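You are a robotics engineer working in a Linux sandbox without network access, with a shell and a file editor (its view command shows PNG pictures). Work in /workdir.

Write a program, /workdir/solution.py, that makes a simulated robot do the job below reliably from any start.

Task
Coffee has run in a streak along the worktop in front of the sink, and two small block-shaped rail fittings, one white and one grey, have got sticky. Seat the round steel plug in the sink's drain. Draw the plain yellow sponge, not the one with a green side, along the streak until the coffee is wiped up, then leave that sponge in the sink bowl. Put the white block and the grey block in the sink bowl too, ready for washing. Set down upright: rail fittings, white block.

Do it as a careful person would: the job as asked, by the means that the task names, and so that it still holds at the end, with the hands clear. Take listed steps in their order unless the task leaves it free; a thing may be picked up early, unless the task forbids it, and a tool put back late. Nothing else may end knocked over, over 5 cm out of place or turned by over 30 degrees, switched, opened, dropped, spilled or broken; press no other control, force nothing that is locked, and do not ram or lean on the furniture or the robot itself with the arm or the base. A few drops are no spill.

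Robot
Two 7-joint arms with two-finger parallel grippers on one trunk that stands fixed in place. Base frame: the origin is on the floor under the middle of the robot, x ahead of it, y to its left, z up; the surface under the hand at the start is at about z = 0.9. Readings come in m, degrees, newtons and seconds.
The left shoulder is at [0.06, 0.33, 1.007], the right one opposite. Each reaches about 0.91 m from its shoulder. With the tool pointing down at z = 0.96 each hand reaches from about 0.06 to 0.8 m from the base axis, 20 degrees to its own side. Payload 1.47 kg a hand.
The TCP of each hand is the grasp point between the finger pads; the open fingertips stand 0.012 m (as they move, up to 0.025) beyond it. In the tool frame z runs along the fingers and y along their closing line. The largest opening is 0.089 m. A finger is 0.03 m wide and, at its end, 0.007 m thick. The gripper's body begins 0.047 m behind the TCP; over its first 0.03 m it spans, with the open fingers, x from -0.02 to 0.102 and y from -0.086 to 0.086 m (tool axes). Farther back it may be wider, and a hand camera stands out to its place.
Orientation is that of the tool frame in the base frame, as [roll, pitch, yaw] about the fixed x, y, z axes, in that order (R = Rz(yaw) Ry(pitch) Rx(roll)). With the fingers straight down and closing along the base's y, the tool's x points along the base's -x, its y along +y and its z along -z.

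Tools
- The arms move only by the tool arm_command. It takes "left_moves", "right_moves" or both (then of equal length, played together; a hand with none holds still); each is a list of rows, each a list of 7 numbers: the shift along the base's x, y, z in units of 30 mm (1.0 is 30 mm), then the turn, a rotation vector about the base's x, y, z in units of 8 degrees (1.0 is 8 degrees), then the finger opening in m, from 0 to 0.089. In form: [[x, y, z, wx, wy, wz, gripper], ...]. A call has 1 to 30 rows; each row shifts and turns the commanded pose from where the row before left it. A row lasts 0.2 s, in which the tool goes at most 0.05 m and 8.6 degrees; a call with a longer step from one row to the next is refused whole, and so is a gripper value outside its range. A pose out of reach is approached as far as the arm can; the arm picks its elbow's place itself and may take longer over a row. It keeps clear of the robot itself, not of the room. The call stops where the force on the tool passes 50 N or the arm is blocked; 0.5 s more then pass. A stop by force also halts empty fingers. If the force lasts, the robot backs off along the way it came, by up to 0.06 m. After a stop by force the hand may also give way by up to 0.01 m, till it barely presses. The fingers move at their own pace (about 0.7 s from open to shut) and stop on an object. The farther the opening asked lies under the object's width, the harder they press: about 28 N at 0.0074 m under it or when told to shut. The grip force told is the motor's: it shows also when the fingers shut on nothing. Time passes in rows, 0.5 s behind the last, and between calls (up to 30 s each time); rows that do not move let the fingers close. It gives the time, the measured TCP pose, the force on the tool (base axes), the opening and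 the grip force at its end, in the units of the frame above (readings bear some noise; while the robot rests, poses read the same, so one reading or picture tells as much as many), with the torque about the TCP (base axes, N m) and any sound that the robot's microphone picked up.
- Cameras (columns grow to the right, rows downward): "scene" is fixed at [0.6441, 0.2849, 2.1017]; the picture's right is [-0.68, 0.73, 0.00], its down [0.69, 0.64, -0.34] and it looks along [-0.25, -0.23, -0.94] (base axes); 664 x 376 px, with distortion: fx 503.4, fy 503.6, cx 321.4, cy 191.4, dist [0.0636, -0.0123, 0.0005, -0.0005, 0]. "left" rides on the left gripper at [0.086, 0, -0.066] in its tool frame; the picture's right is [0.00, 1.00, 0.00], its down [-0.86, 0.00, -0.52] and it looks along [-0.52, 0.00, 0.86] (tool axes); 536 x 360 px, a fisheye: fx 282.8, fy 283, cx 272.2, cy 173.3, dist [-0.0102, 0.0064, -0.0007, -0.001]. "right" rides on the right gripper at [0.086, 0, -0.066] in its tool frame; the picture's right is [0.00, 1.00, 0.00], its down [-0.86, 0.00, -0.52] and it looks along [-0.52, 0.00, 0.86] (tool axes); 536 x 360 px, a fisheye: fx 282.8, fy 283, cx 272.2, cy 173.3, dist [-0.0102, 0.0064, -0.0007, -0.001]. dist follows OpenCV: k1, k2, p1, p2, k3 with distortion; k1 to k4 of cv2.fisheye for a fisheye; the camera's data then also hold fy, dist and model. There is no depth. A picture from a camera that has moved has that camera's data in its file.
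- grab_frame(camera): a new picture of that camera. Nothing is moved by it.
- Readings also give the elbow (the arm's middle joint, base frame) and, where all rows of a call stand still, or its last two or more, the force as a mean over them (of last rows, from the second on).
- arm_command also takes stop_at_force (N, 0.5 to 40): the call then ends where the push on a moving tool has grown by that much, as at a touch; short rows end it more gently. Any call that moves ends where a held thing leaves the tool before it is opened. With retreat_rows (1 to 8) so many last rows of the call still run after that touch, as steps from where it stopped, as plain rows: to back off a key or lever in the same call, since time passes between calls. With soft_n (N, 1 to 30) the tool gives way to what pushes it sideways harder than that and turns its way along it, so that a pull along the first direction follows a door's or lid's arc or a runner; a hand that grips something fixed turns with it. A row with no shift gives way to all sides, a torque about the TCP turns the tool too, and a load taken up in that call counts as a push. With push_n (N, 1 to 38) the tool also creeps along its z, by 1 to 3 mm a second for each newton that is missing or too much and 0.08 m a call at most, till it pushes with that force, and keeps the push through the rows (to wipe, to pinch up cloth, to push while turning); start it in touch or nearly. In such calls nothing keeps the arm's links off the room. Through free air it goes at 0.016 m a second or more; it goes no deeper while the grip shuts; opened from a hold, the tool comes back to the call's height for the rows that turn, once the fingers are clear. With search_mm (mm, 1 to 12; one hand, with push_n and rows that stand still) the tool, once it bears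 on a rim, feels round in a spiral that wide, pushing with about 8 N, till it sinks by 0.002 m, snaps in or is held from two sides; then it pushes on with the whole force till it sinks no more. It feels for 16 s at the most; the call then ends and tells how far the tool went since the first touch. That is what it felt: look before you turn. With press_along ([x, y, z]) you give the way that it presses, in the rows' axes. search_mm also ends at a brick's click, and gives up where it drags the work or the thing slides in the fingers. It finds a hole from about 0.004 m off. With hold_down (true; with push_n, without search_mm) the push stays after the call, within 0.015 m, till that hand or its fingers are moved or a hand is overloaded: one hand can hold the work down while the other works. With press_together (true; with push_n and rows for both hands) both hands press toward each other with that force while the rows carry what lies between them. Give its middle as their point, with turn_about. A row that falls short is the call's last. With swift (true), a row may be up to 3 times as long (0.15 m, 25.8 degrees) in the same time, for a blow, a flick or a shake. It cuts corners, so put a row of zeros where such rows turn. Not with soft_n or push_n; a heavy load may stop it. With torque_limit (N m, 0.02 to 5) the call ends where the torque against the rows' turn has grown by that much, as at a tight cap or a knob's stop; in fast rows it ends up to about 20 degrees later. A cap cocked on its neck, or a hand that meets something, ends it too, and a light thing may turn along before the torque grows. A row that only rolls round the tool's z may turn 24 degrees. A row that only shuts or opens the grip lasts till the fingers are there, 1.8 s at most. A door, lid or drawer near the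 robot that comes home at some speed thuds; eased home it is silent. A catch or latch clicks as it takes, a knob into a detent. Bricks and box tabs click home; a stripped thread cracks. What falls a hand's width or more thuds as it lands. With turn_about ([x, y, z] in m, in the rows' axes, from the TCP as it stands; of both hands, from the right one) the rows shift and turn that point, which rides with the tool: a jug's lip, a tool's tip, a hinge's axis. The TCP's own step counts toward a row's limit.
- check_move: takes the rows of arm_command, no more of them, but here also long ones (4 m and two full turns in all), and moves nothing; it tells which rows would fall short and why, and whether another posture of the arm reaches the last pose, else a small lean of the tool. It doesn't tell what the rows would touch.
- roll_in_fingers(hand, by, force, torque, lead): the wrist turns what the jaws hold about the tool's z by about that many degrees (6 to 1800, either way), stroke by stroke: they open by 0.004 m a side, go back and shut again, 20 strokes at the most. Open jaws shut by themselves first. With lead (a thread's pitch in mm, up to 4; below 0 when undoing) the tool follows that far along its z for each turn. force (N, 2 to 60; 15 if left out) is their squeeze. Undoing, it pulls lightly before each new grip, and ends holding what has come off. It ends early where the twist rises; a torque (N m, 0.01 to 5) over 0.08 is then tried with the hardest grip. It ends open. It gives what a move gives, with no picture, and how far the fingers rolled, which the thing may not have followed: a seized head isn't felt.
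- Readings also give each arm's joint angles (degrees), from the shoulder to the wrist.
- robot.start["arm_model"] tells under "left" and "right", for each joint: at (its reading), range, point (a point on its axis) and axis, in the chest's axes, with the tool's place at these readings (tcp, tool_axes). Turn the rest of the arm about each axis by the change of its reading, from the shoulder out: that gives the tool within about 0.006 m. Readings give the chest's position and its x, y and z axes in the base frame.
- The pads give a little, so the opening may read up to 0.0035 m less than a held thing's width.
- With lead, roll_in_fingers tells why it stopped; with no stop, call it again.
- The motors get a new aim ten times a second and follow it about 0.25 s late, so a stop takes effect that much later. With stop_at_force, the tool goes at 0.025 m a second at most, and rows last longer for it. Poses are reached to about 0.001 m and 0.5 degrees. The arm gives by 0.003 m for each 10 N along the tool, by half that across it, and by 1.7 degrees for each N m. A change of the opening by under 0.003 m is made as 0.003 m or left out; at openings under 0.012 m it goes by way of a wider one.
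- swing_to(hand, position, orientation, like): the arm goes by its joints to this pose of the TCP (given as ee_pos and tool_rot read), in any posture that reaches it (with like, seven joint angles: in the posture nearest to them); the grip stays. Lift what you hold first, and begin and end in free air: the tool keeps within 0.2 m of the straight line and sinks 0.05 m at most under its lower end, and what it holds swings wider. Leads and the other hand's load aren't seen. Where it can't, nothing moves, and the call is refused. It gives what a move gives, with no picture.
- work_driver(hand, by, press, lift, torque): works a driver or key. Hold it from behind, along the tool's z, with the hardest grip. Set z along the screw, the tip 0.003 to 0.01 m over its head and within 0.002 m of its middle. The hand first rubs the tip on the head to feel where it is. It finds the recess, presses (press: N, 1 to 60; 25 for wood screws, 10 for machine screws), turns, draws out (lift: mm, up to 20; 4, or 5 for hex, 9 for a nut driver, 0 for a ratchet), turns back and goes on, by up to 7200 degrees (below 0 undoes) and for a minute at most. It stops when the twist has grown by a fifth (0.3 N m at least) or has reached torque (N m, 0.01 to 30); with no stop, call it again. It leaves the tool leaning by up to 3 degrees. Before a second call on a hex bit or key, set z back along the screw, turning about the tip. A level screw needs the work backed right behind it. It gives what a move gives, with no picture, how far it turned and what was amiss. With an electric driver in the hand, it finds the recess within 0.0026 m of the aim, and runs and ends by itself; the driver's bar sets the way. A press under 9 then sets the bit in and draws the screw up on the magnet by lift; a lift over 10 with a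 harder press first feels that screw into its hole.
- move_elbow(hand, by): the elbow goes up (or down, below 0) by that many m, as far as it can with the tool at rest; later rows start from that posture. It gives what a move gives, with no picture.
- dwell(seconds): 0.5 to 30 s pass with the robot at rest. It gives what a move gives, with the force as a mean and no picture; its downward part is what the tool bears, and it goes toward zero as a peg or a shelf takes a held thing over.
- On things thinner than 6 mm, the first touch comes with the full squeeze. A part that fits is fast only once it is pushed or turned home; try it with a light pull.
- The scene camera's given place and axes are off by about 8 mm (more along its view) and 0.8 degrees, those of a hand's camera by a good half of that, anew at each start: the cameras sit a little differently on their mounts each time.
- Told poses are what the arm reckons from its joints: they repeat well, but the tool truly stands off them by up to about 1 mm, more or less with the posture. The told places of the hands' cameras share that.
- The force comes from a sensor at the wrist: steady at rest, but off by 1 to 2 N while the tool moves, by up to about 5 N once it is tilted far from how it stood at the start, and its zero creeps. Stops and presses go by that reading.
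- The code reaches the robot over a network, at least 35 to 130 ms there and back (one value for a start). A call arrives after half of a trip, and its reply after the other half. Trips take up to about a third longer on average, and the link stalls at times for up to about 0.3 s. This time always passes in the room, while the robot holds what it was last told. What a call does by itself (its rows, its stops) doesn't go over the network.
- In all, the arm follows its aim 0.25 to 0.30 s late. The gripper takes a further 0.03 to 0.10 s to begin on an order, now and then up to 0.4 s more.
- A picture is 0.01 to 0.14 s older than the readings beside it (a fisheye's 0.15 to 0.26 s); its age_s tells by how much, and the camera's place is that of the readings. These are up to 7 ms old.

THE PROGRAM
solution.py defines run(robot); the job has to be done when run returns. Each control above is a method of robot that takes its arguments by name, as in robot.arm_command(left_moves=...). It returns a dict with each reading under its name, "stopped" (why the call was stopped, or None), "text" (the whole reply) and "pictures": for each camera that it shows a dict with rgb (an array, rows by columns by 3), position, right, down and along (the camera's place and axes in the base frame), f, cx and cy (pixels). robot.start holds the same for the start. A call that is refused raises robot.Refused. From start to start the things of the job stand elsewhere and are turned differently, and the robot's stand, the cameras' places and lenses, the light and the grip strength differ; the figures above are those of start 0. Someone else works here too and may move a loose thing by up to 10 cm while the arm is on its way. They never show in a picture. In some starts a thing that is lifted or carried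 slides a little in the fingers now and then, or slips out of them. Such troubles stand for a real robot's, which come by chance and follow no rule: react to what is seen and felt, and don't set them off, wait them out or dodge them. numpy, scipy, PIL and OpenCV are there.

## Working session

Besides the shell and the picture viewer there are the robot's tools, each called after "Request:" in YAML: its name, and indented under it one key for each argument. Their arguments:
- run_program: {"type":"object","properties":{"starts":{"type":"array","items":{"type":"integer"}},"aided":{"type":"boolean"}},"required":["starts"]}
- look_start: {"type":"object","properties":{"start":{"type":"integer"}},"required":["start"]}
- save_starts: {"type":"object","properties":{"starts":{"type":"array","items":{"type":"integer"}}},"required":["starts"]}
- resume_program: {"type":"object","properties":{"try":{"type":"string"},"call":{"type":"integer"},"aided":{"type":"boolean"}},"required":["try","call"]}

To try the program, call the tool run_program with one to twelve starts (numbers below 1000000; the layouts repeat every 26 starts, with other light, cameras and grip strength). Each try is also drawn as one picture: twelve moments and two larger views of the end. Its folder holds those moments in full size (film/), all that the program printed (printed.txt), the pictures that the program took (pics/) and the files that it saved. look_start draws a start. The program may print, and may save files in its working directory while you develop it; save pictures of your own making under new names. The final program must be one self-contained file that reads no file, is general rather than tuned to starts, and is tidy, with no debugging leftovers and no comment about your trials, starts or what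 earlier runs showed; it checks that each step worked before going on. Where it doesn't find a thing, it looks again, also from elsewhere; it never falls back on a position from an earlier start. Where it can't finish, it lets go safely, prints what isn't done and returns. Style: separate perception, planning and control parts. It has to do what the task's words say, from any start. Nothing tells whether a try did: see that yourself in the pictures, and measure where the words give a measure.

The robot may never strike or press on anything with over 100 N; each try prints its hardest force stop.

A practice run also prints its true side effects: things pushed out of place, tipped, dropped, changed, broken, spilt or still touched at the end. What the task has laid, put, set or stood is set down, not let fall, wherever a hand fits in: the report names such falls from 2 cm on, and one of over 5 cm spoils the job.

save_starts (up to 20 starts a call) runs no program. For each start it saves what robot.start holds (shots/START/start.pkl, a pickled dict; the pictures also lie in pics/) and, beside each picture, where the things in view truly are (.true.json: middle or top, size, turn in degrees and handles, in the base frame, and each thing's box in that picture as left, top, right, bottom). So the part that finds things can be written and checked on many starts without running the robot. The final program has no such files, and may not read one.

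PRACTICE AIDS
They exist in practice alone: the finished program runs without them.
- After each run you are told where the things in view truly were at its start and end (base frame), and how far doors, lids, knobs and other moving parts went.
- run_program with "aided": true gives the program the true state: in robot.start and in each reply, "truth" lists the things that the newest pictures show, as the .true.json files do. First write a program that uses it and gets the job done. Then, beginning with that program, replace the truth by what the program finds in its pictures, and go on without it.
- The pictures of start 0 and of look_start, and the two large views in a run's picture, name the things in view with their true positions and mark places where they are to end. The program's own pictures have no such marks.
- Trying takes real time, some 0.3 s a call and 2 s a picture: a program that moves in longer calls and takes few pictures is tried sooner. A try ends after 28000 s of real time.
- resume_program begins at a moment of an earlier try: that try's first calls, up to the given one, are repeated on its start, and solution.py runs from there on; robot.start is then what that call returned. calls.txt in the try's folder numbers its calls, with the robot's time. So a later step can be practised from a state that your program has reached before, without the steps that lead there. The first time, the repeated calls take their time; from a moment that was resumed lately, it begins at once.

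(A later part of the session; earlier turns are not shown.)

```bash
cd /workdir; cat src/a_head.py src/b_see.py src/c_plan.py
```

```text
"""Plug the sink, wipe up the coffee, and put the sponge and both rail fittings in the bowl.

The file has five parts: shapes of the things, perception, planning, control and the job.
Lengths are in metres and angles in degrees, in the robot's base frame. A tool pose is
[x, y, z, yaw, tilt, side]: yaw is not wrapped, so it also tells how the wrist is wound up.
"""
import copy
from dataclasses import dataclass, replace

import cv2
import numpy as np
from scipy.ndimage import map_coordinates, minimum_filter1d
from scipy.optimize import least_squares, minimize
from scipy.spatial.transform import Rotation


class Trouble(Exception):
    """A step did not work out."""


# ======================================================================================
# Shapes of the things
# ======================================================================================

WORKTOP_Z = 0.900
BOARD_Z = WORKTOP_Z + 0.004             # the steel drainboard lies on the worktop
FLOOR_Z = BOARD_Z - 0.150               # the floor of the bowl

# The sink unit, measured from its drain.
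DRAIN_RADIUS = 0.035
BOWL_HALF = np.array([0.170, 0.150])
BOWL_CORNER = 0.050
SINK_LOW, SINK_HIGH = np.array([-0.232, -0.237]), np.array([0.275, 0.645])
WORKTOP_FRONT, UPSTAND, WALL = -0.290, 0.291, 0.305
UPSTAND_HEIGHT = 0.042
TAP = (                                 # tubes: (radius, points as x, y, height over the board)
    (0.026, [(0.221, 0.189, 0.000), (0.221, 0.189, 0.045)]),
    (0.018, [(0.221, 0.189, 0.045), (0.221, 0.189, 0.085)]),
    (0.025, [(0.221, 0.189, 0.030), (0.184, 0.150, 0.090)]),
    (0.007, [(0.186, 0.152, 0.088), (0.128, 0.177, 0.094)]),
    (0.014, [(0.221, 0.189, 0.085), (0.221, 0.189, 0.300), (0.212, 0.181, 0.335),
             (0.190, 0.160, 0.362), (0.160, 0.132, 0.370), (0.128, 0.102, 0.356),
             (0.104, 0.080, 0.323), (0.091, 0.068, 0.280)]),
)

PLUG_RADIUS, PLUG_THICKNESS = 0.0335, 0.004
KNOB_RADIUS, PLUG_HEIGHT = 0.008, 0.017
SPONGE_SIZE = (0.090, 0.056, 0.032)
BLOCK_SIZES = {"long block": (0.056, 0.040, 0.044), "short block": (0.048, 0.040, 0.046)}


@dataclass(frozen=True)
class Standing:
    """A tall loose thing that the arms have to keep away from."""
    profile: tuple          # rows of (height, half length, half width) of its oval body
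    tubes: tuple = ()       # (radius, points) of parts that stand out


def spray_bottle(scale):
    profile = [(0.0, 0.053, 0.029), (0.115, 0.053, 0.029), (0.145, 0.046, 0.026),
               (0.195, 0.018, 0.018), (0.235, 0.018, 0.018)]
    tubes = [(0.016, [(-0.030, 0, 0.236), (-0.005, 0, 0.250), (0.042, 0, 0.251)]),
             (0.009, [(0.030, 0, 0.238), (0.045, 0, 0.200)])]
    return Standing(np.array(profile) * scale,
                    tuple((r * scale, np.array(points) * scale) for r, points in tubes))


def round_bottle(*rows):
    return Standing(np.array([(height, radius, radius) for height, radius in rows]))


STANDING = {
    "water bottle": round_bottle((0, 0.035), (0.185, 0.035), (0.232, 0.017), (0.257, 0.017)),
    "red spray": spray_bottle(0.866),
    "white spray": spray_bottle(1.0),
    "floor cleaner": round_bottle((0, 0.047), (0.160, 0.047), (0.230, 0.021), (0.260, 0.021)),
    "toilet cleaner": round_bottle((0, 0.041), (0.165, 0.041), (0.225, 0.019), (0.260, 0.019),
                                   (0.292, 0.005)),
    "washing tub": round_bottle((0, 0.125), (0.200, 0.125)),
}


@dataclass
class Thing:
    """Where something stands: the middle of its foot, and the heading of its long side."""
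    name: str
    foot: np.ndarray
    yaw: float = 0.0
    size: tuple = (0.0, 0.0, 0.0)
    score: float = 0.0

    def points(self, local):
        return np.asarray(local, float) @ turn_z(self.yaw).T + self.foot

    def local(self, points):
        return (points - self.foot) @ turn_z(self.yaw)


def turn_z(degrees):
    return Rotation.from_euler("z", degrees, degrees=True).as_matrix()


def tool_axes(pose):
    """The tool's axes (as columns) for one pose or an array of poses."""
    pose = np.asarray(pose, float)
    angles = pose[..., 3:].reshape(-1, 3) * [1, -1, 1]
    axes = Rotation.from_euler("ZYX", angles, degrees=True).as_matrix() * [-1, 1, -1]
    return axes.reshape(pose.shape[:-1] + (3, 3))


def wrap(angle, period=360.0):
    return (angle + period / 2) % period - period / 2


def length(vectors):
    return np.linalg.norm(vectors, axis=-1)


def lattice(*axes):
    """Every combination of the given values, one to a row."""
    return np.stack(np.meshgrid(*axes, indexing="ij"), -1).reshape(-1, len(axes)).astype(float)


def circle(count):
    angles = np.linspace(0, 2 * np.pi, count, endpoint=False)
    return np.stack([np.cos(angles), np.sin(angles), np.zeros(count)], 1)


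# ======================================================================================
# Perception
# ======================================================================================

class View:
    """A picture together with the camera that took it."""

    def __init__(self, picture, camera, tool=None, opening=0.0):
        self.camera = camera
        self.rgb = np.ascontiguousarray(picture["rgb"])
        self.grey = cv2.cvtColor(self.rgb, cv2.COLOR_RGB2GRAY).astype(np.float32)
        self.focal = np.array([picture["f"], picture.get("fy", picture["f"])])
        self.centre = np.array([picture["cx"], picture["cy"]])
        self.dist = np.array(picture["dist"], float)
        self.fisheye = picture["model"] == "fisheye"
        axes = np.array([picture["right"], picture["down"], picture["along"]]).T
        self.told = np.array(picture["position"], float), Rotation.from_matrix(axes).as_matrix()
        self.tool, self.opening = tool, opening
        self.set_mount(np.zeros(6))

    def set_mount(self, error):
        """Allow for the camera's mounting error: a shift and a turn (radians) in its own axes."""
        position, axes = self.told
        self.position = position + axes @ error[:3]
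        self.axes = axes @ Rotation.from_rotvec(error[3:]).as_matrix()

    def project(self, points):
        local = (np.asarray(points, float) - self.position) @ self.axes
        k = self.dist
        if self.fisheye:
            off_axis = np.hypot(local[..., 0], local[..., 1]) + 1e-12
            angle = np.minimum(np.arctan2(off_axis, local[..., 2]), 1.6)
            bent = angle * np.polyval([k[3], k[2], k[1], k[0], 1], angle ** 2)
            flat = local[..., :2] * (bent / off_axis)[..., None]
        else:
            flat = local[..., :2] / np.maximum(local[..., 2:], 1e-3)
            spread_squared = np.minimum((flat ** 2).sum(-1, keepdims=True), 2.0)
            flat = flat * np.polyval([k[4], k[1], k[0], 1], spread_squared)
        return flat * self.focal + self.centre

    def read(self, image, points):
        """The values of an image of this view at the places of these points."""
        pixels = self.project(points).astype(np.float32)
        rows = pixels.reshape(-1, 1, 2) if pixels.ndim < 3 else pixels.reshape(-1, pixels.shape[-2], 2)
        values = [cv2.remap(image, rows[i:i + 30000], None, cv2.INTER_LINEAR)
                  for i in range(0, len(rows), 30000)]
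        return np.concatenate(values).reshape(pixels.shape[:-1] + image.shape[2:])


# ======================================================================================
# Planning
# ======================================================================================

class Kinematics:
    """One arm, for many postures at once (joint angles in radians)."""

    def __init__(self, model, chest, chest_axes):
        to_base = np.asarray(chest_axes, float)
        self.rest = np.radians(model["at"])
        self.limits = np.radians(model["range"])
        self.points = np.asarray(model["point"]) @ to_base + chest
        self.axes = np.asarray(model["axis"]) @ to_base
        self.axes /= length(self.axes)[:, None]
        self.tcp = np.asarray(model["tcp"]) @ to_base + chest
        self.tool = Rotation.from_matrix((np.asarray(model["tool_axes"]) @ to_base).T).as_matrix()
        self.skews = [np.cross(np.eye(3), axis) for axis in self.axes]
        self.link_balls = self._link_balls()

    def _link_balls(self):
        """Balls round the links at rest, as rows of (last joint before it, x, y, z, radius)."""
        shoulder, elbow, wrist, flange = self.points[[1, 3, 5, 6]]
        back = self.axes[4] * np.sign(self.axes[4] @ (elbow - wrist))
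        up = -self.tool[:, 2]
        head = flange + up * ((wrist - flange) @ up)
        aside = self.axes[5] * np.sign(self.axes[5, 1] * shoulder[1])
        balls = [(2, shoulder + (elbow - shoulder) * t, 0.075) for t in (0.5, 0.75, 1.0)]
        balls += [(2, elbow + aside * 0.05, 0.065)]
        balls += [(3, wrist + back * 0.33, 0.065), (3, wrist + back * 0.27, 0.055)]
        balls += [(4, wrist + back * t, 0.046) for t in (0.21, 0.17, 0.13)]
        balls += [(4, wrist + back * t + aside * s, 0.040) for t, s in
                  ((0.17, 0.035), (0.13, 0.060), (0.09, 0.068), (0.045, 0.065), (0.0, 0.060))]
        balls += [(5, wrist + (head - wrist) * t, 0.045) for t in (0.0, 0.33, 0.67)]
        return np.array([(joint, *centre, radius) for joint, centre, radius in balls])

    def frames(self, joints):
        """The turn and shift of every link from where it is at rest."""
        change = joints - self.rest
        turn, shift = np.eye(3), np.zeros(3)
        turns, shifts = [], []
        for i, skew in enumerate(self.skews):
            angle = change[..., i, None, None]
            own = np.eye(3) + np.sin(angle) * skew + (1 - np.cos(angle)) * (skew @ skew)
            shift = shift + (turn @ (self.points[i] - own @ self.points[i])[..., None])[..., 0]
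            turn = turn @ own
            turns.append(turn)
            shifts.append(shift)
        return np.stack(turns, -3), np.stack(shifts, -2)

    def balls(self, joints):
        turns, shifts = self.frames(joints)
        link = self.link_balls[:, 0].astype(int)
        centres = (turns[..., link, :, :] @ self.link_balls[:, 1:4, None])[..., 0]
        return centres + shifts[..., link, :], self.link_balls[:, 4]

    def follow(self, joints, paths):
        """The postures along paths of poses, by least joint motion as the robot takes them.

        Also gives how far the tool falls short at each pose."""
        aims = tool_axes(paths)
        joints = np.broadcast_to(joints, (len(paths), 7))
        postures, misses = [], []
        for step in range(paths.shape[1]):
            for _ in range(2):
                turns, shifts = self.frames(joints)
                tcp = turns[:, 6] @ self.tcp + shifts[:, 6]
                tool = turns[:, 6] @ self.tool
                pivots = (turns @ self.points[..., None])[..., 0] + shifts
                axes = (turns @ self.axes[..., None])[..., 0]
                rates = np.concatenate([np.cross(axes, tcp[:, None] - pivots), 0.2 * axes], -1)
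                twist = np.cross(tool, aims[:, step], axis=1).sum(-1) / 2
                error = np.concatenate([paths[:, step, :3] - tcp, 0.2 * twist], -1)
                normal = rates.transpose(0, 2, 1) @ rates + 1e-4 * np.eye(6)
                change = (rates @ np.linalg.solve(normal, error[..., None]))[..., 0]
                joints = joints + np.clip(change, -0.3, 0.3)
            postures.append(joints)
            misses.append(length(error))
        return np.stack(postures, 1), np.stack(misses, 1)

    def room_in_joints(self, joints):
        """The least distance of any joint from its stop or from a stretched elbow, in degrees."""
        room = np.minimum(joints - self.limits[:, 0], self.limits[:, 1] - joints).min(-1)
        return np.degrees(np.minimum(room, joints[..., 3] - np.radians(22)))


def fingertip_reach(opening):
    """How far the fingertips stand beyond the TCP: they swing on links of 55 mm."""
    return np.sqrt(0.055 ** 2 - (opening / 2 - 0.009) ** 2) - 0.030


def gripper_balls(opening):
    """Balls round the gripper, as rows of (x, y, z, radius) in the tool frame."""
    tip, pad = fingertip_reach(opening), opening / 2
    knee = [np.interp(opening, [0, 0.04, 0.089], values)
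            for values in ([0.045, 0.062, 0.078], [-0.042, -0.049, -0.068])]
    root = np.array([pad + 0.008, tip - 0.040])
    finger = [(x, pad + 0.0035, tip - 0.004, 0.0045) for x in (-0.012, -0.004, 0.004, 0.012)]
    finger += [(x, pad + 0.007, tip - z, 0.0075)
               for x in (-0.010, 0, 0.010) for z in (0.015, 0.026, 0.037)]
    finger += [(x, *(root + (knee - root) * 0.3), 0.008) for x in (-0.007, 0.007)]
    finger += [(0, *(root + (knee - root) * t), 0.009) for t in (0.55, 0.8, 1.0)]
    finger += [(0, (knee[0] + 0.047) / 2, knee[1] - 0.009, 0.009)]
    balls = finger + [(x, -y, z, r) for x, y, z, r in finger]
    balls += [(x, y, -0.057, 0.012) for x in (-0.012, 0.012) for y in np.linspace(-0.042, 0.042, 6)]
    balls += [(0, y * (0.054 - r), z, r) for y in (-1, 0, 1)
              for z, r in ((-0.075, 0.027), (-0.095, 0.031), (-0.115, 0.034), (-0.135, 0.037))]
    balls += [(0, 0, z, 0.041) for z in (-0.160, -0.185, -0.210, -0.235, -0.258)]
    balls += [(0, y, -0.165, 0.013) for y in (-0.045, 0.045)]
    balls += [(-0.047, y, z, 0.014) for y in (-0.007, 0.007) for z in (-0.088, -0.110)]
    balls += [(0.094, 0, -0.080, 0.021)]
    balls += [(0.080 - 0.040 * t, 0, -0.093 - 0.026 * t, 0.009) for t in (0, 0.33, 0.67, 1)]
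    return np.array(balls)


def load_balls(thing, pose):
    """Balls round a box-shaped thing that the tool holds at this pose, in the tool frame."""
    size = np.array(thing.size)
    radius = min(0.008, size[2] / 2)
    spans = [np.linspace(radius, s - radius, int(s / 0.02) + 2) for s in size]
    centres = thing.points(lattice(*spans) - size * [0.5, 0.5, 0])
    return np.column_stack([(centres - pose[:3]) @ tool_axes(pose), np.full(len(centres), radius)])


def inside_bowl(offsets):
    """How far points, given from the drain, lie inside the bowl's wall."""
    beyond = np.abs(offsets[..., :2]) - (BOWL_HALF - BOWL_CORNER)
    return BOWL_CORNER - length(np.maximum(beyond, 0)) - np.minimum(beyond.max(-1), 0)


def tube_distance(points, start, end, radius):
    along = np.clip((points - start) @ (end - start) / ((end - start) @ (end - start)), 0, 1)
    return length(points - start - along[..., None] * (end - start)) - radius


def body_distance(local, profile):
    """The distance to an upright body of oval sections."""
    height, half_length, half_width = profile.T
    long, wide = (np.interp(local[..., 2], height, half) for half in (half_length, half_width))
    slope = np.interp(local[..., 2], (height[1:] + height[:-1]) / 2,
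                      np.diff(half_length) / np.diff(height))
    beyond = np.maximum(np.abs(local[..., 0]) - (long - wide), 0)
    sideways = (np.hypot(beyond, local[..., 1]) - wide) / np.hypot(1, slope)
    return joined_distance(sideways, local[..., 2] - height[-1])


def joined_distance(first, second):
    """The distance to what lies behind two surfaces that meet at a right angle."""
    outside = np.hypot(np.maximum(first, 0), np.maximum(second, 0))
    return outside + np.minimum(np.maximum(first, second), 0)


class Workspace:
    """A grid of the distance to the nearest obstacle, round the sink."""
    CELL, FAR = 0.005, 0.11

    def __init__(self, drain, standing):
        self.drain = drain
        self.low = np.array([drain[0] - 0.44, drain[1] - 0.66, FLOOR_Z - 0.02])
        shape = (np.array([0.80, 1.40, 0.66]) / self.CELL).astype(int)
        self.ticks = [low + self.CELL * np.arange(n) for low, n in zip(self.low, shape)]
        x, y, z = (t.astype(np.float32) for t in np.meshgrid(*self.ticks, indexing="ij", sparse=True))
        x, y = x - np.float32(drain[0]), y - np.float32(drain[1])
        hollow = np.maximum(inside_bowl(np.stack(np.broadcast_arrays(x, y), -1)), WORKTOP_FRONT - x)
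        self.grid = joined_distance(hollow.astype(np.float32), z - BOARD_Z)
        upstand = joined_distance(UPSTAND - x, z - (WORKTOP_Z + UPSTAND_HEIGHT))
        for distance in (z - FLOOR_Z, WALL - x, upstand, self.FAR):
            np.minimum(self.grid, distance, out=self.grid)
        for radius, points in TAP:
            self.add_tube(radius, np.array(points) + [drain[0], drain[1], BOARD_Z])
        for thing in standing:
            self.add_standing(thing)

    def _add(self, low, high, distance):
        window = tuple(slice(*np.searchsorted(t, [a - self.FAR, b + self.FAR]))
                       for t, a, b in zip(self.ticks, low, high))
        points = np.stack(np.meshgrid(*(t[w] for t, w in zip(self.ticks, window)), indexing="ij"), -1)
        self.grid[window] = np.minimum(self.grid[window], distance(points))

    def add_tube(self, radius, points):
        for start, end in zip(points, points[1:]):
            self._add(np.minimum(start, end) - radius, np.maximum(start, end) + radius,
                      lambda p: tube_distance(p, start, end, radius))

    def add_standing(self, thing):
        shape = STANDING[thing.name]
        reach, top = shape.profile[:, 1].max(), shape.profile[-1, 0]
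        self._add(thing.foot - [reach, reach, 0], thing.foot + [reach, reach, top],
                  lambda p: body_distance(thing.local(p), shape.profile))
        for radius, points in shape.tubes:
            self.add_tube(radius, thing.points(points))

    def add_box(self, thing):
        half = np.array(thing.size) / 2

        def distance(points):
            beyond = np.abs(thing.local(points) - [0, 0, half[2]]) - half
            return length(np.maximum(beyond, 0)) + np.minimum(beyond.max(-1), 0)
        self._add(thing.foot - length(half), thing.foot + 2 * length(half), distance)

    def with_things(self, things):
        """A copy in which these small things are obstacles, too."""
        other = copy.copy(self)
        other.grid = self.grid.copy()
        for thing in things:
            other.add_box(thing)
        return other

    def distance(self, points):
        cells = np.moveaxis((points - self.low) / self.CELL, -1, 0)
        return map_coordinates(self.grid, cells, order=1, mode="nearest")

    def tool_clearance(self, poses, balls):
        centres = balls[:, :3] @ np.swapaxes(tool_axes(poses), -1, -2) + poses[..., None, :3]
        return (self.distance(centres) - balls[:, 3]).min(-1)
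```

```bash
cd /workdir; cat src/d_route.py src/e_control.py dev/e1.py
```

```text
POSE_SCALE = np.array([1, 1, 1, 0.002, 0.003, 0.003])   # how far a turn moves the hand's parts
LEAST_CLEARANCE = 0.003


def spread(corners, count):
    """Evenly spaced poses along lines of corner poses; corners is (lines, corners, 6)."""
    legs = length(np.diff(corners, axis=1) * POSE_SCALE) + 1e-9
    ends = np.cumsum(legs, 1)
    marks = ends[:, -1:] * np.linspace(0, 1, count)
    share = np.clip((marks[..., None] - (ends - legs)[:, None]) / legs[:, None], 0, 1)
    return corners[:, :1] + share @ np.diff(corners, axis=1), ends[:, -1]


def densify(corners, step=0.004):
    corners = np.array(corners, float)[None]
    return spread(corners, int(spread(corners, 2)[1][0] / step) + 2)[0][0]


@dataclass
class Route:
    poses: np.ndarray
    clearance: np.ndarray       # of the hand, its load and the arm, at each pose
    joints: np.ndarray          # the posture at the end


@dataclass
class Grasp:
    pose: np.ndarray
    entry: np.ndarray           # the pose from which the hand slides on in a straight line
    opening: float
    width: float
    cost: float = 0.0


@dataclass
class Planner:
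    """Finds ways for one arm through one workspace."""
    arm: Kinematics
    space: Workspace

    def sweep(self, joints, paths, balls):
        """Along each path: the gap of every ball, how far it is out of reach, and the postures."""
        postures, misses = self.arm.follow(joints, paths)
        links, radii = self.arm.balls(postures)
        tool = balls[:, :3] @ np.swapaxes(tool_axes(paths), -1, -2) + paths[..., None, :3]
        gaps = np.concatenate([self.space.distance(tool) - balls[:, 3],
                               self.space.distance(links) - radii - 0.005], -1)
        strain = np.maximum(4 - self.arm.room_in_joints(postures), 0) / 10
        strain += np.maximum(misses - 0.008, 0) * 50
        return gaps, strain, postures

    def check(self, joints, corners, balls, least=LEAST_CLEARANCE):
        """The route through these corners, or None if it is out of reach or too tight."""
        poses = densify(corners)
        gaps, strain, postures = (a[0] for a in self.sweep(joints, poses[None], balls))
        clearance = gaps.min(-1)
        if (strain > strain[0] + 0.1).any() or strain[-1] > 0:
            return None
        if clearance.min() < min(least, clearance[0] - 0.001):
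            return None
        return Route(poses, clearance, postures[-1])

    def route(self, joints, start, goal, balls):
        """A roomy route from start to goal, straight if possible, or None."""
        straight = self.check(joints, [start, goal], balls)
        if straight and straight.clearance.min() >= min(0.025, *straight.clearance[[0, -1]]) - 0.001:
            return straight
        random = np.random.default_rng(0)
        open_air = self.space.drain + [-0.09, 0.06, 0.33]
        between = start + (goal - start) * np.array([0.15, 0.5, 0.85])[:, None]
        seeds = [between.copy() for _ in range(5)]
        seeds[1][:, 2] += 0.08
        seeds[2][1, :3] = open_air
        for seed, rise in ((seeds[3], 0.07), (seeds[4], 0.15)):
            seed[0], seed[2] = start, goal
            seed[[0, 2], :3] -= tool_axes(seed[[0, 2]])[..., 2] * rise
            seed[1, :3] = (open_air + seed[[0, 2], :3].mean(0)) / 2
        best = np.array(seeds)
        for scatter in np.geomspace(0.05, 0.006, 12):
            parents = best[random.integers(len(best), size=56)]
            moved = random.random((56, 3, 1)) < 0.6
            vias = np.concatenate([best, parents + moved * random.normal(0, scatter, parents.shape)
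                                   * [1, 1, 1, 500, 250, 120]])
            ends = [np.broadcast_to(end, (len(vias), 1, 6)) for end in (start, goal)]
            paths, travel = spread(np.concatenate([ends[0], vias, ends[1]], 1), 48)
            gaps, strain, _ = self.sweep(joints, paths, balls)
            nearness = (np.exp(-np.maximum(gaps, 0) / 0.006) - np.minimum(gaps, 0) / 0.001).sum(-1)
            cost = travel * (1 + 15 * nearness.mean(-1) + 300 * strain.mean(-1))
            best = vias[np.argsort(cost)[:6]]
        for vias in best:
            found = self.check(joints, [start, *vias, goal], balls)
            if found:
                return found
        return straight

    def ranked(self, joints, start, grasps, count=200):
        """The cheapest grasps that the arm reaches, with the wrist's winding filled in."""
        unlike = {}
        for grasp in sorted(grasps, key=lambda g: g.cost):
            unlike.setdefault(tuple(np.round(grasp.pose / [0.04, 0.04, 1, 5, 12, 8])), grasp)
        tries = []
        for grasp in list(unlike.values())[:count]:
            turn = wrap(grasp.pose[3] - start[3])
            for winding in (turn, turn - 360 * np.sign(turn)):
                shift = np.array([0, 0, 0, start[3] + winding - grasp.pose[3], 0, 0])
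                tries.append(replace(grasp, pose=grasp.pose + shift, entry=grasp.entry + shift))
        if not tries:
            return []
        there = spread(np.array([[start, g.entry] for g in tries]), 32)[0]
        onto = spread(np.array([[g.entry, g.pose] for g in tries]), 4)[0]
        postures, misses = (a[:, -4:] for a in self.arm.follow(joints, np.concatenate([there, onto], 1)))
        links, radii = self.arm.balls(postures)
        gaps = (self.space.distance(links) - radii - 0.005).min((1, 2))
        fine = (self.arm.room_in_joints(postures).min(1) > 6) & (misses[:, 0] < 0.004)
        reached = [replace(g, cost=g.cost + tightness(gap) + abs(g.pose[3] - start[3]) / 500)
                   for g, gap, ok in zip(tries, gaps, fine) if ok and gap > LEAST_CLEARANCE]
        return sorted(reached, key=lambda g: g.cost)


def tightness(clearance):
    return 12 * np.exp(-np.maximum(clearance, -0.02) / 0.005)


def with_entries(space, poses, costs, opening, width, keep):
    """The best of these poses as grasps, each with the roomiest way to slide on and off."""
    balls = gripper_balls(opening)
    clearance = space.tool_clearance(poses, balls)
    order = np.argsort(costs + tightness(clearance))[:keep]
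    order = order[clearance[order] > LEAST_CLEARANCE]
    if not len(order):
        return []
    poses, costs = poses[order], costs[order]
    leans = np.array([0, -20, 20, -40, 40])
    ways = np.repeat(poses[:, None], len(leans), 1)
    ways[..., 4] = np.clip(ways[..., 4] + leans, -65, 65)
    shifts = np.concatenate([-0.065 * tool_axes(ways)[..., 2], np.zeros_like(ways[..., 3:])], -1)
    along = poses[:, None, None] + shifts[:, :, None] * np.linspace(0, 1, 8)[:, None]
    total = tightness(space.tool_clearance(along, balls).min(-1)) + np.abs(leans) / 150
    return [Grasp(pose, pose + shift[way], opening, width, cost + totals[way])
            for pose, shift, cost, totals, way in zip(poses, shifts, costs, total, total.argmin(1))]


def block_grasps(space, block, awkward):
    """Grasps on two opposite sides of a block; awkward ones also meet the sides askew."""
    skews = np.arange(-21, 22, 7) if awkward else [0]
    sides = [-10, -5, 0, 5, 10] if awkward else [0]
    tilt, offset, depth = lattice(np.arange(-45, 46, 5), [-0.010, -0.005, 0, 0.005, 0.010],
                                  [0.008, 0.014, 0.020]).T
    grasps = []
    for quarter, skew, side, gap in lattice(range(4), skews, sides, [0.006, 0.012]):
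        depth_across, width = block.size[:2] if quarter % 2 == 0 else block.size[1::-1]
        span = width * np.cos(np.radians(skew)) + depth_across * abs(np.sin(np.radians(skew)))
        opening = span + 0.025 * abs(np.sin(np.radians(side))) + 2 * gap
        if opening > 0.089:
            continue
        poses = np.zeros((len(tilt), 6))
        poses[:, 3], poses[:, 4], poses[:, 5] = block.yaw + 90 * quarter + skew, tilt, side
        axes = tool_axes(poses)
        poses[:, :3] = (block.foot + [0, 0, 0.68 * block.size[2]] + axes[..., 0] * offset[:, None]
                        - axes[..., 2] * (fingertip_reach(width) - depth)[:, None])
        costs = ((tilt / 45) ** 2 + np.abs(offset) * 40 + (0.020 - depth) * 40
                 + (skew / 14) ** 2 + (side / 8) ** 2 + (0.012 - gap) * 90)
        grasps += with_entries(space, poses, costs, opening, width, 3 if awkward else 20)
    return grasps


def knob_grasps(space, plug):
    """Grasps on the plug's knob, with the fingertips just over the disc."""
    grasps = []
    for opening, cost in ((0.044, 0.0), (0.030, 0.5)):
        yaw, tilt = lattice(np.arange(0, 360, 15), [0]).T
        poses = np.zeros((len(yaw), 6))
        poses[:, :3] = plug.foot + [0, 0, PLUG_THICKNESS + 0.003 + fingertip_reach(2 * KNOB_RADIUS)]
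        poses[:, 3] = yaw
        grasps += with_entries(space, poses, np.full(len(yaw), cost), opening, 2 * KNOB_RADIUS, 24)
    return grasps


def carried(pose, thing, feet, turns):
    """The tool poses that put a thing, held at this pose, on these feet, turned by these angles."""
    poses = np.tile(pose, (len(feet), 1))
    poses[:, :3] = feet + Rotation.from_euler("z", turns, degrees=True).apply(pose[:3] - thing.foot)
    poses[:, 3] += turns
    return poses


def bowl_places(space, grasp, thing, taken):
    """Ways to stand a held thing on the bowl's floor, clear of the wall and of what is there."""
    spots = lattice(np.arange(-0.12, 0.121, 0.02), np.arange(-0.10, 0.101, 0.02), [0],
                    np.arange(-180, 180, 15))
    feet, turns = space.drain + spots[:, :3], spots[:, 3]
    outline = lattice([-0.5, 0, 0.5], [-0.5, 0, 0.5], [0]) * thing.size
    turned = Rotation.from_euler("z", thing.yaw + turns, degrees=True).as_matrix()
    outlines = outline @ np.swapaxes(turned, 1, 2) + feet[:, None]
    room = inside_bowl(outlines - space.drain).min(1) - 0.008
    for other in taken:
        beyond = np.abs(other.local(outlines)[..., :2]) - np.array(other.size[:2]) / 2
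        room = np.minimum(room, length(np.maximum(beyond, 0)).min(1))
    fits = room > 0.010
    poses = carried(grasp.pose, thing, feet[fits], turns[fits])
    costs = tightness(room[fits] * 0.6) + length(spots[fits, :2]) * 4
    return with_entries(space, poses, costs, grasp.opening, grasp.width, 200) if fits.any() else []


# ======================================================================================
# Control
# ======================================================================================

OPEN = 0.089


class Dropped(Trouble):
    """The hand no longer holds its load."""


class Hand:
    """Moves one arm and keeps track of its readings."""

    def __init__(self, robot, name):
        self.robot, self.name = robot, name
        start = robot.start
        self.arm = Kinematics(start["arm_model"][name], np.array(start["chest position"]),
                              start["chest axes"])
        self.pose = np.zeros(6)
        self.grip = OPEN
        self.load = None            # balls round what the fingers hold
        self._note(start)

    def _note(self, reply, expected_yaw=None):
        self.reply = reply
        turn = Rotation.from_euler("xyz", reply[f"{self.name}_tool_rot"], degrees=True)
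        angles = Rotation.from_matrix(turn.as_matrix() * [-1, 1, -1]).as_euler("ZYX", degrees=True)
        near = self.pose[3] if expected_yaw is None else expected_yaw
        self.pose = np.array([*reply[f"{self.name}_ee_pos"], near + wrap(angles[0] - near),
                              -angles[1], angles[2]])
        self.joints = np.radians(reply[f"{self.name}_joint angles"])
        self.opening = reply[f"{self.name}_opening"]
        self.force = np.array(reply[f"{self.name}_force"])

    def balls(self):
        balls = gripper_balls(self.opening)
        return balls if self.load is None else np.vstack([balls, self.load])

    def step_through(self, poses, **options):
        """Go through these poses, one to a row. Tells why the arm stopped early, if it did."""
        poses = np.vstack([self.pose, poses])
        turns = Rotation.from_matrix(tool_axes(poses))
        rows = np.column_stack([np.diff(poses[:, :3], axis=0) / 0.030,
                                (turns[1:] * turns[:-1].inv()).as_rotvec(degrees=True) / 8,
                                np.full(len(poses) - 1, self.grip)])
        for first in range(0, len(rows), 30):
            part = rows[first:first + 30]
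            reply = self.robot.arm_command(**{f"{self.name}_moves": part.tolist()}, **options)
            self._note(reply, poses[first:first + len(part) + 1, 3][[0, -1]].mean())
            if reply["stopped"]:
                return reply["stopped"]
        return None

    def slide_to(self, pose, step=0.010, **options):
        return self.step_through(densify([self.pose, pose], step)[1:], **options)

    def follow(self, route):
        """Go along a planned route, the slower the tighter it is."""
        room = minimum_filter1d(route.clearance, 15, mode="nearest")[1:]
        steps = np.diff(route.poses, axis=0)
        rows = np.maximum(length(steps * POSE_SCALE) / np.clip(1.3 * room, 0.006, 0.036),
                          np.abs(steps[:, 3:]).sum(1) / 7.5)
        clock = np.concatenate([[0], np.cumsum(rows + 1e-9)])
        ticks = np.linspace(0, clock[-1], int(clock[-1]) + 2)[1:]
        stopped = self.step_through(np.column_stack([np.interp(ticks, clock, column)
                                                     for column in route.poses.T]))
        if stopped:
            raise Trouble(f"the {self.name} arm was stopped on its way: {stopped}")
        if length((self.pose - route.poses[-1]) * POSE_SCALE) > 0.012:
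            raise Trouble(f"the {self.name} arm fell short of its goal")

        self.grip = float(np.clip(opening, 0, OPEN))
        self.step_through([self.pose])

    def look(self):
        self._note(self.robot.dwell(seconds=0.5))
        picture = self.robot.grab_frame(camera=self.name)["pictures"][self.name]
        return View(picture, self.name, self.pose, self.opening)

LEFT_SURVEY=[(-0.10,0.38,0.47,-15,0,0),(-0.10,0.22,0.46,0,0,0),(0.03,0.22,0.47,0,8,0),(-0.02,0.04,0.37,45,10,0),(-0.02,0,0.20,90,0,0),(0,0,0.11,0,20,0)]
RIGHT_SURVEY=[(-0.02,-0.02,0.15,-80,0,0),(-0.02,-0.04,0.22,0,15,0),(-0.10,-0.22,0.37,0,-10,0)]
def true_standing(y0):
    T=lambda n,x,y,yaw=0,z=0.904:Thing(n,np.array([x,y+y0+0.001,z]),yaw)
    return [T('water bottle',.538,.344),T('red spray',.635,.358,-98),T('white spray',.5,.436,98),T('floor cleaner',.633,.454),T('toilet cleaner',.715,.42),T('washing tub',.63,-.38,0,0.9)]
class Spy:
    def __init__(s,r): s.r=r;s.start=r.start;s.truth={};s.note(r.start)
    def note(s,rep):
        t=rep.get('truth',[])
        if isinstance(t,dict): t=t.get('things',sum([v if isinstance(v,list) else v['things'] for v in t.values()],[]))
        for x in t: s.truth[x['name']]=x
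    def __getattr__(s,n):
        def f(**k):
            rep=getattr(s.r,n)(**k);s.note(rep)
            if rep['stopped']: print('  STOP',rep['stopped'])
            return rep
        return f
def run(robot):
    robot=Spy(robot);T=robot.truth
    L,R=Hand(robot,'left'),Hand(robot,'right')
    dr=np.array(T['sink drain']['top']);W=Workspace(dr,true_standing(dr[1]));D=np.r_[dr,0,0,0]
    def go(h,goal,S=W):
        r=Planner(h.arm,S).route(h.joints,h.pose,np.array(goal,float),h.balls())
        h.follow(r);d=np.degrees(abs(h.joints-r.joints)).max()
        if d>4: print('  joint diff %.0f'%d,np.round(np.degrees(h.joints)))
    def thing(n):
        t=T[n]
        if 'corners' in t:
            c=np.array(t['corners']);e=c[0]-c[1];return Thing(n,np.r_[t['centre'][:2],.9],np.degrees(np.arctan2(e[1],e[0])),SPONGE_SIZE)
        return Thing(n,np.r_[t['centre'][:2],t['foot_top_z'][0]],t['yaw'],tuple(t['size']))
    def pick(h,n,S,gr,sq):
        b=thing(n);P=Planner(h.arm,S);G=P.ranked(h.joints,h.pose,gr(S,b));g=G[0];print(n,np.round(g.pose,3),round(g.cost,1))
        h.set_grip(g.opening);go(h,g.entry,S.with_things([b]));h.look()
        b2=thing(n);print('  moved',np.round(b2.foot-b.foot,3))
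        if length(b2.foot-b.foot)>0.004: return pick(h,n,S,gr,sq)
        h.slide_to(g.pose,stop_at_force=8);h.set_grip(sq);print('  closed',h.opening,h.force,h.reply[h.name+'_finger_force'])
        h.load=load_balls(b,g.pose);h.slide_to(g.pose+[0,0,.008,0,0,0]);h.slide_to(g.entry);h.look();print('  lifted',h.opening,h.force)
        return b,g
    def put(h,b,g,pl,S):
        go(h,pl.pose+[0,0,.025,0,0,0],S);h.look();print('  above',h.opening)
        h.slide_to(pl.pose-[0,0,.008,0,0,0],step=0.003,stop_at_force=4);print('  touch dz %.4f'%(h.pose[2]-pl.pose[2]),h.force)
        h.set_grip(g.opening);h.load=None;h.slide_to(pl.entry);h.look();print('  put',T[b.name])
        return thing(b.name)
    parkL,parkR=[.3,.4,1.22,0,0,0],[.3,-.45,1.15,0,0,0]
    go(L,parkL)
    for v in RIGHT_SURVEY: go(R,D+v);R.look()
    go(R,parkR)
    for v in LEFT_SURVEY: go(L,D+v);L.look()
    blocks=[thing('rail bracket'),thing('rail end block')];S=W.with_things(blocks)
    b,g=pick(L,'sink plug',S,knob_grasps,0)
    turns=np.arange(-180,180,15.);poses=carried(g.pose,b,np.tile(dr,(len(turns),1)),turns)
    pl=Planner(L.arm,S).ranked(L.joints,L.pose,with_entries(S,poses,0*turns,g.opening,g.width,24))[0]
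    plug=put(L,b,g,pl,S);go(L,parkL,S)
    def sponge_grasps(S,b):
        poses=np.array([[*b.foot[:2],b.foot[2]+0.010+fingertip_reach(0.045),b.yaw+k,0,0] for k in(0,180)])
        return with_entries(S,poses,np.zeros(2),0.08,0.045,2)
    b,g=pick(R,'yellow sponge',S,sponge_grasps,0.040)
    def over(y): return carried(g.pose,b,np.array([[dr[0]-0.263,y,.9]]),np.array([wrap(-90-b.yaw,180)-(180 if wrap(-90-b.yaw,180)>0 else 0)]))[0]
    lookp=[0.30,dr[1]-0.13,1.08,0,-15,0]
    go(R,lookp);R.look()
    for rep in range(2):
        a,e=over(dr[1]-0.175),over(dr[1]-0.04)
        go(R,a+[0,0,.03,0,0,0]);R.slide_to(a-[0,0,.01,0,0,0],step=0.003,stop_at_force=3);print('  touch dz %.4f'%(R.pose[2]-a[2]),R.force,R.opening)
        e[2]=R.pose[2];R.slide_to(e,step=0.012,push_n=6);print('  wiped dz %.4f'%(R.pose[2]-a[2]),R.force,R.opening,R.reply['text'][-200:] if rep==0 else '')
        R.slide_to(R.pose+[0,0,.05,0,0,0]);go(R,lookp);R.look();print(T['yellow sponge'])
    pl=Planner(R.arm,S).ranked(R.joints,R.pose,[replace(x,cost=x.cost+20*(x.pose[1]-dr[1])) for x in bowl_places(S,g,b,[plug])])[0];print(pl)
    taken=[plug,put(R,b,g,pl,S)];go(R,parkR)
    for i,n in enumerate(('rail bracket','rail end block')):
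        S=W.with_things(taken+blocks[i+1:]);go(L,D+LEFT_SURVEY[1],S.with_things(blocks));L.look()
        b,g=pick(L,n,S,lambda S,b:block_grasps(S,b,True),0.025)
        pl=Planner(L.arm,S).ranked(L.joints,L.pose,bowl_places(S,g,b,taken))[0]
        taken.append(put(L,b,g,pl,S))
    go(L,D+LEFT_SURVEY[1],W.with_things(taken));L.look()
```

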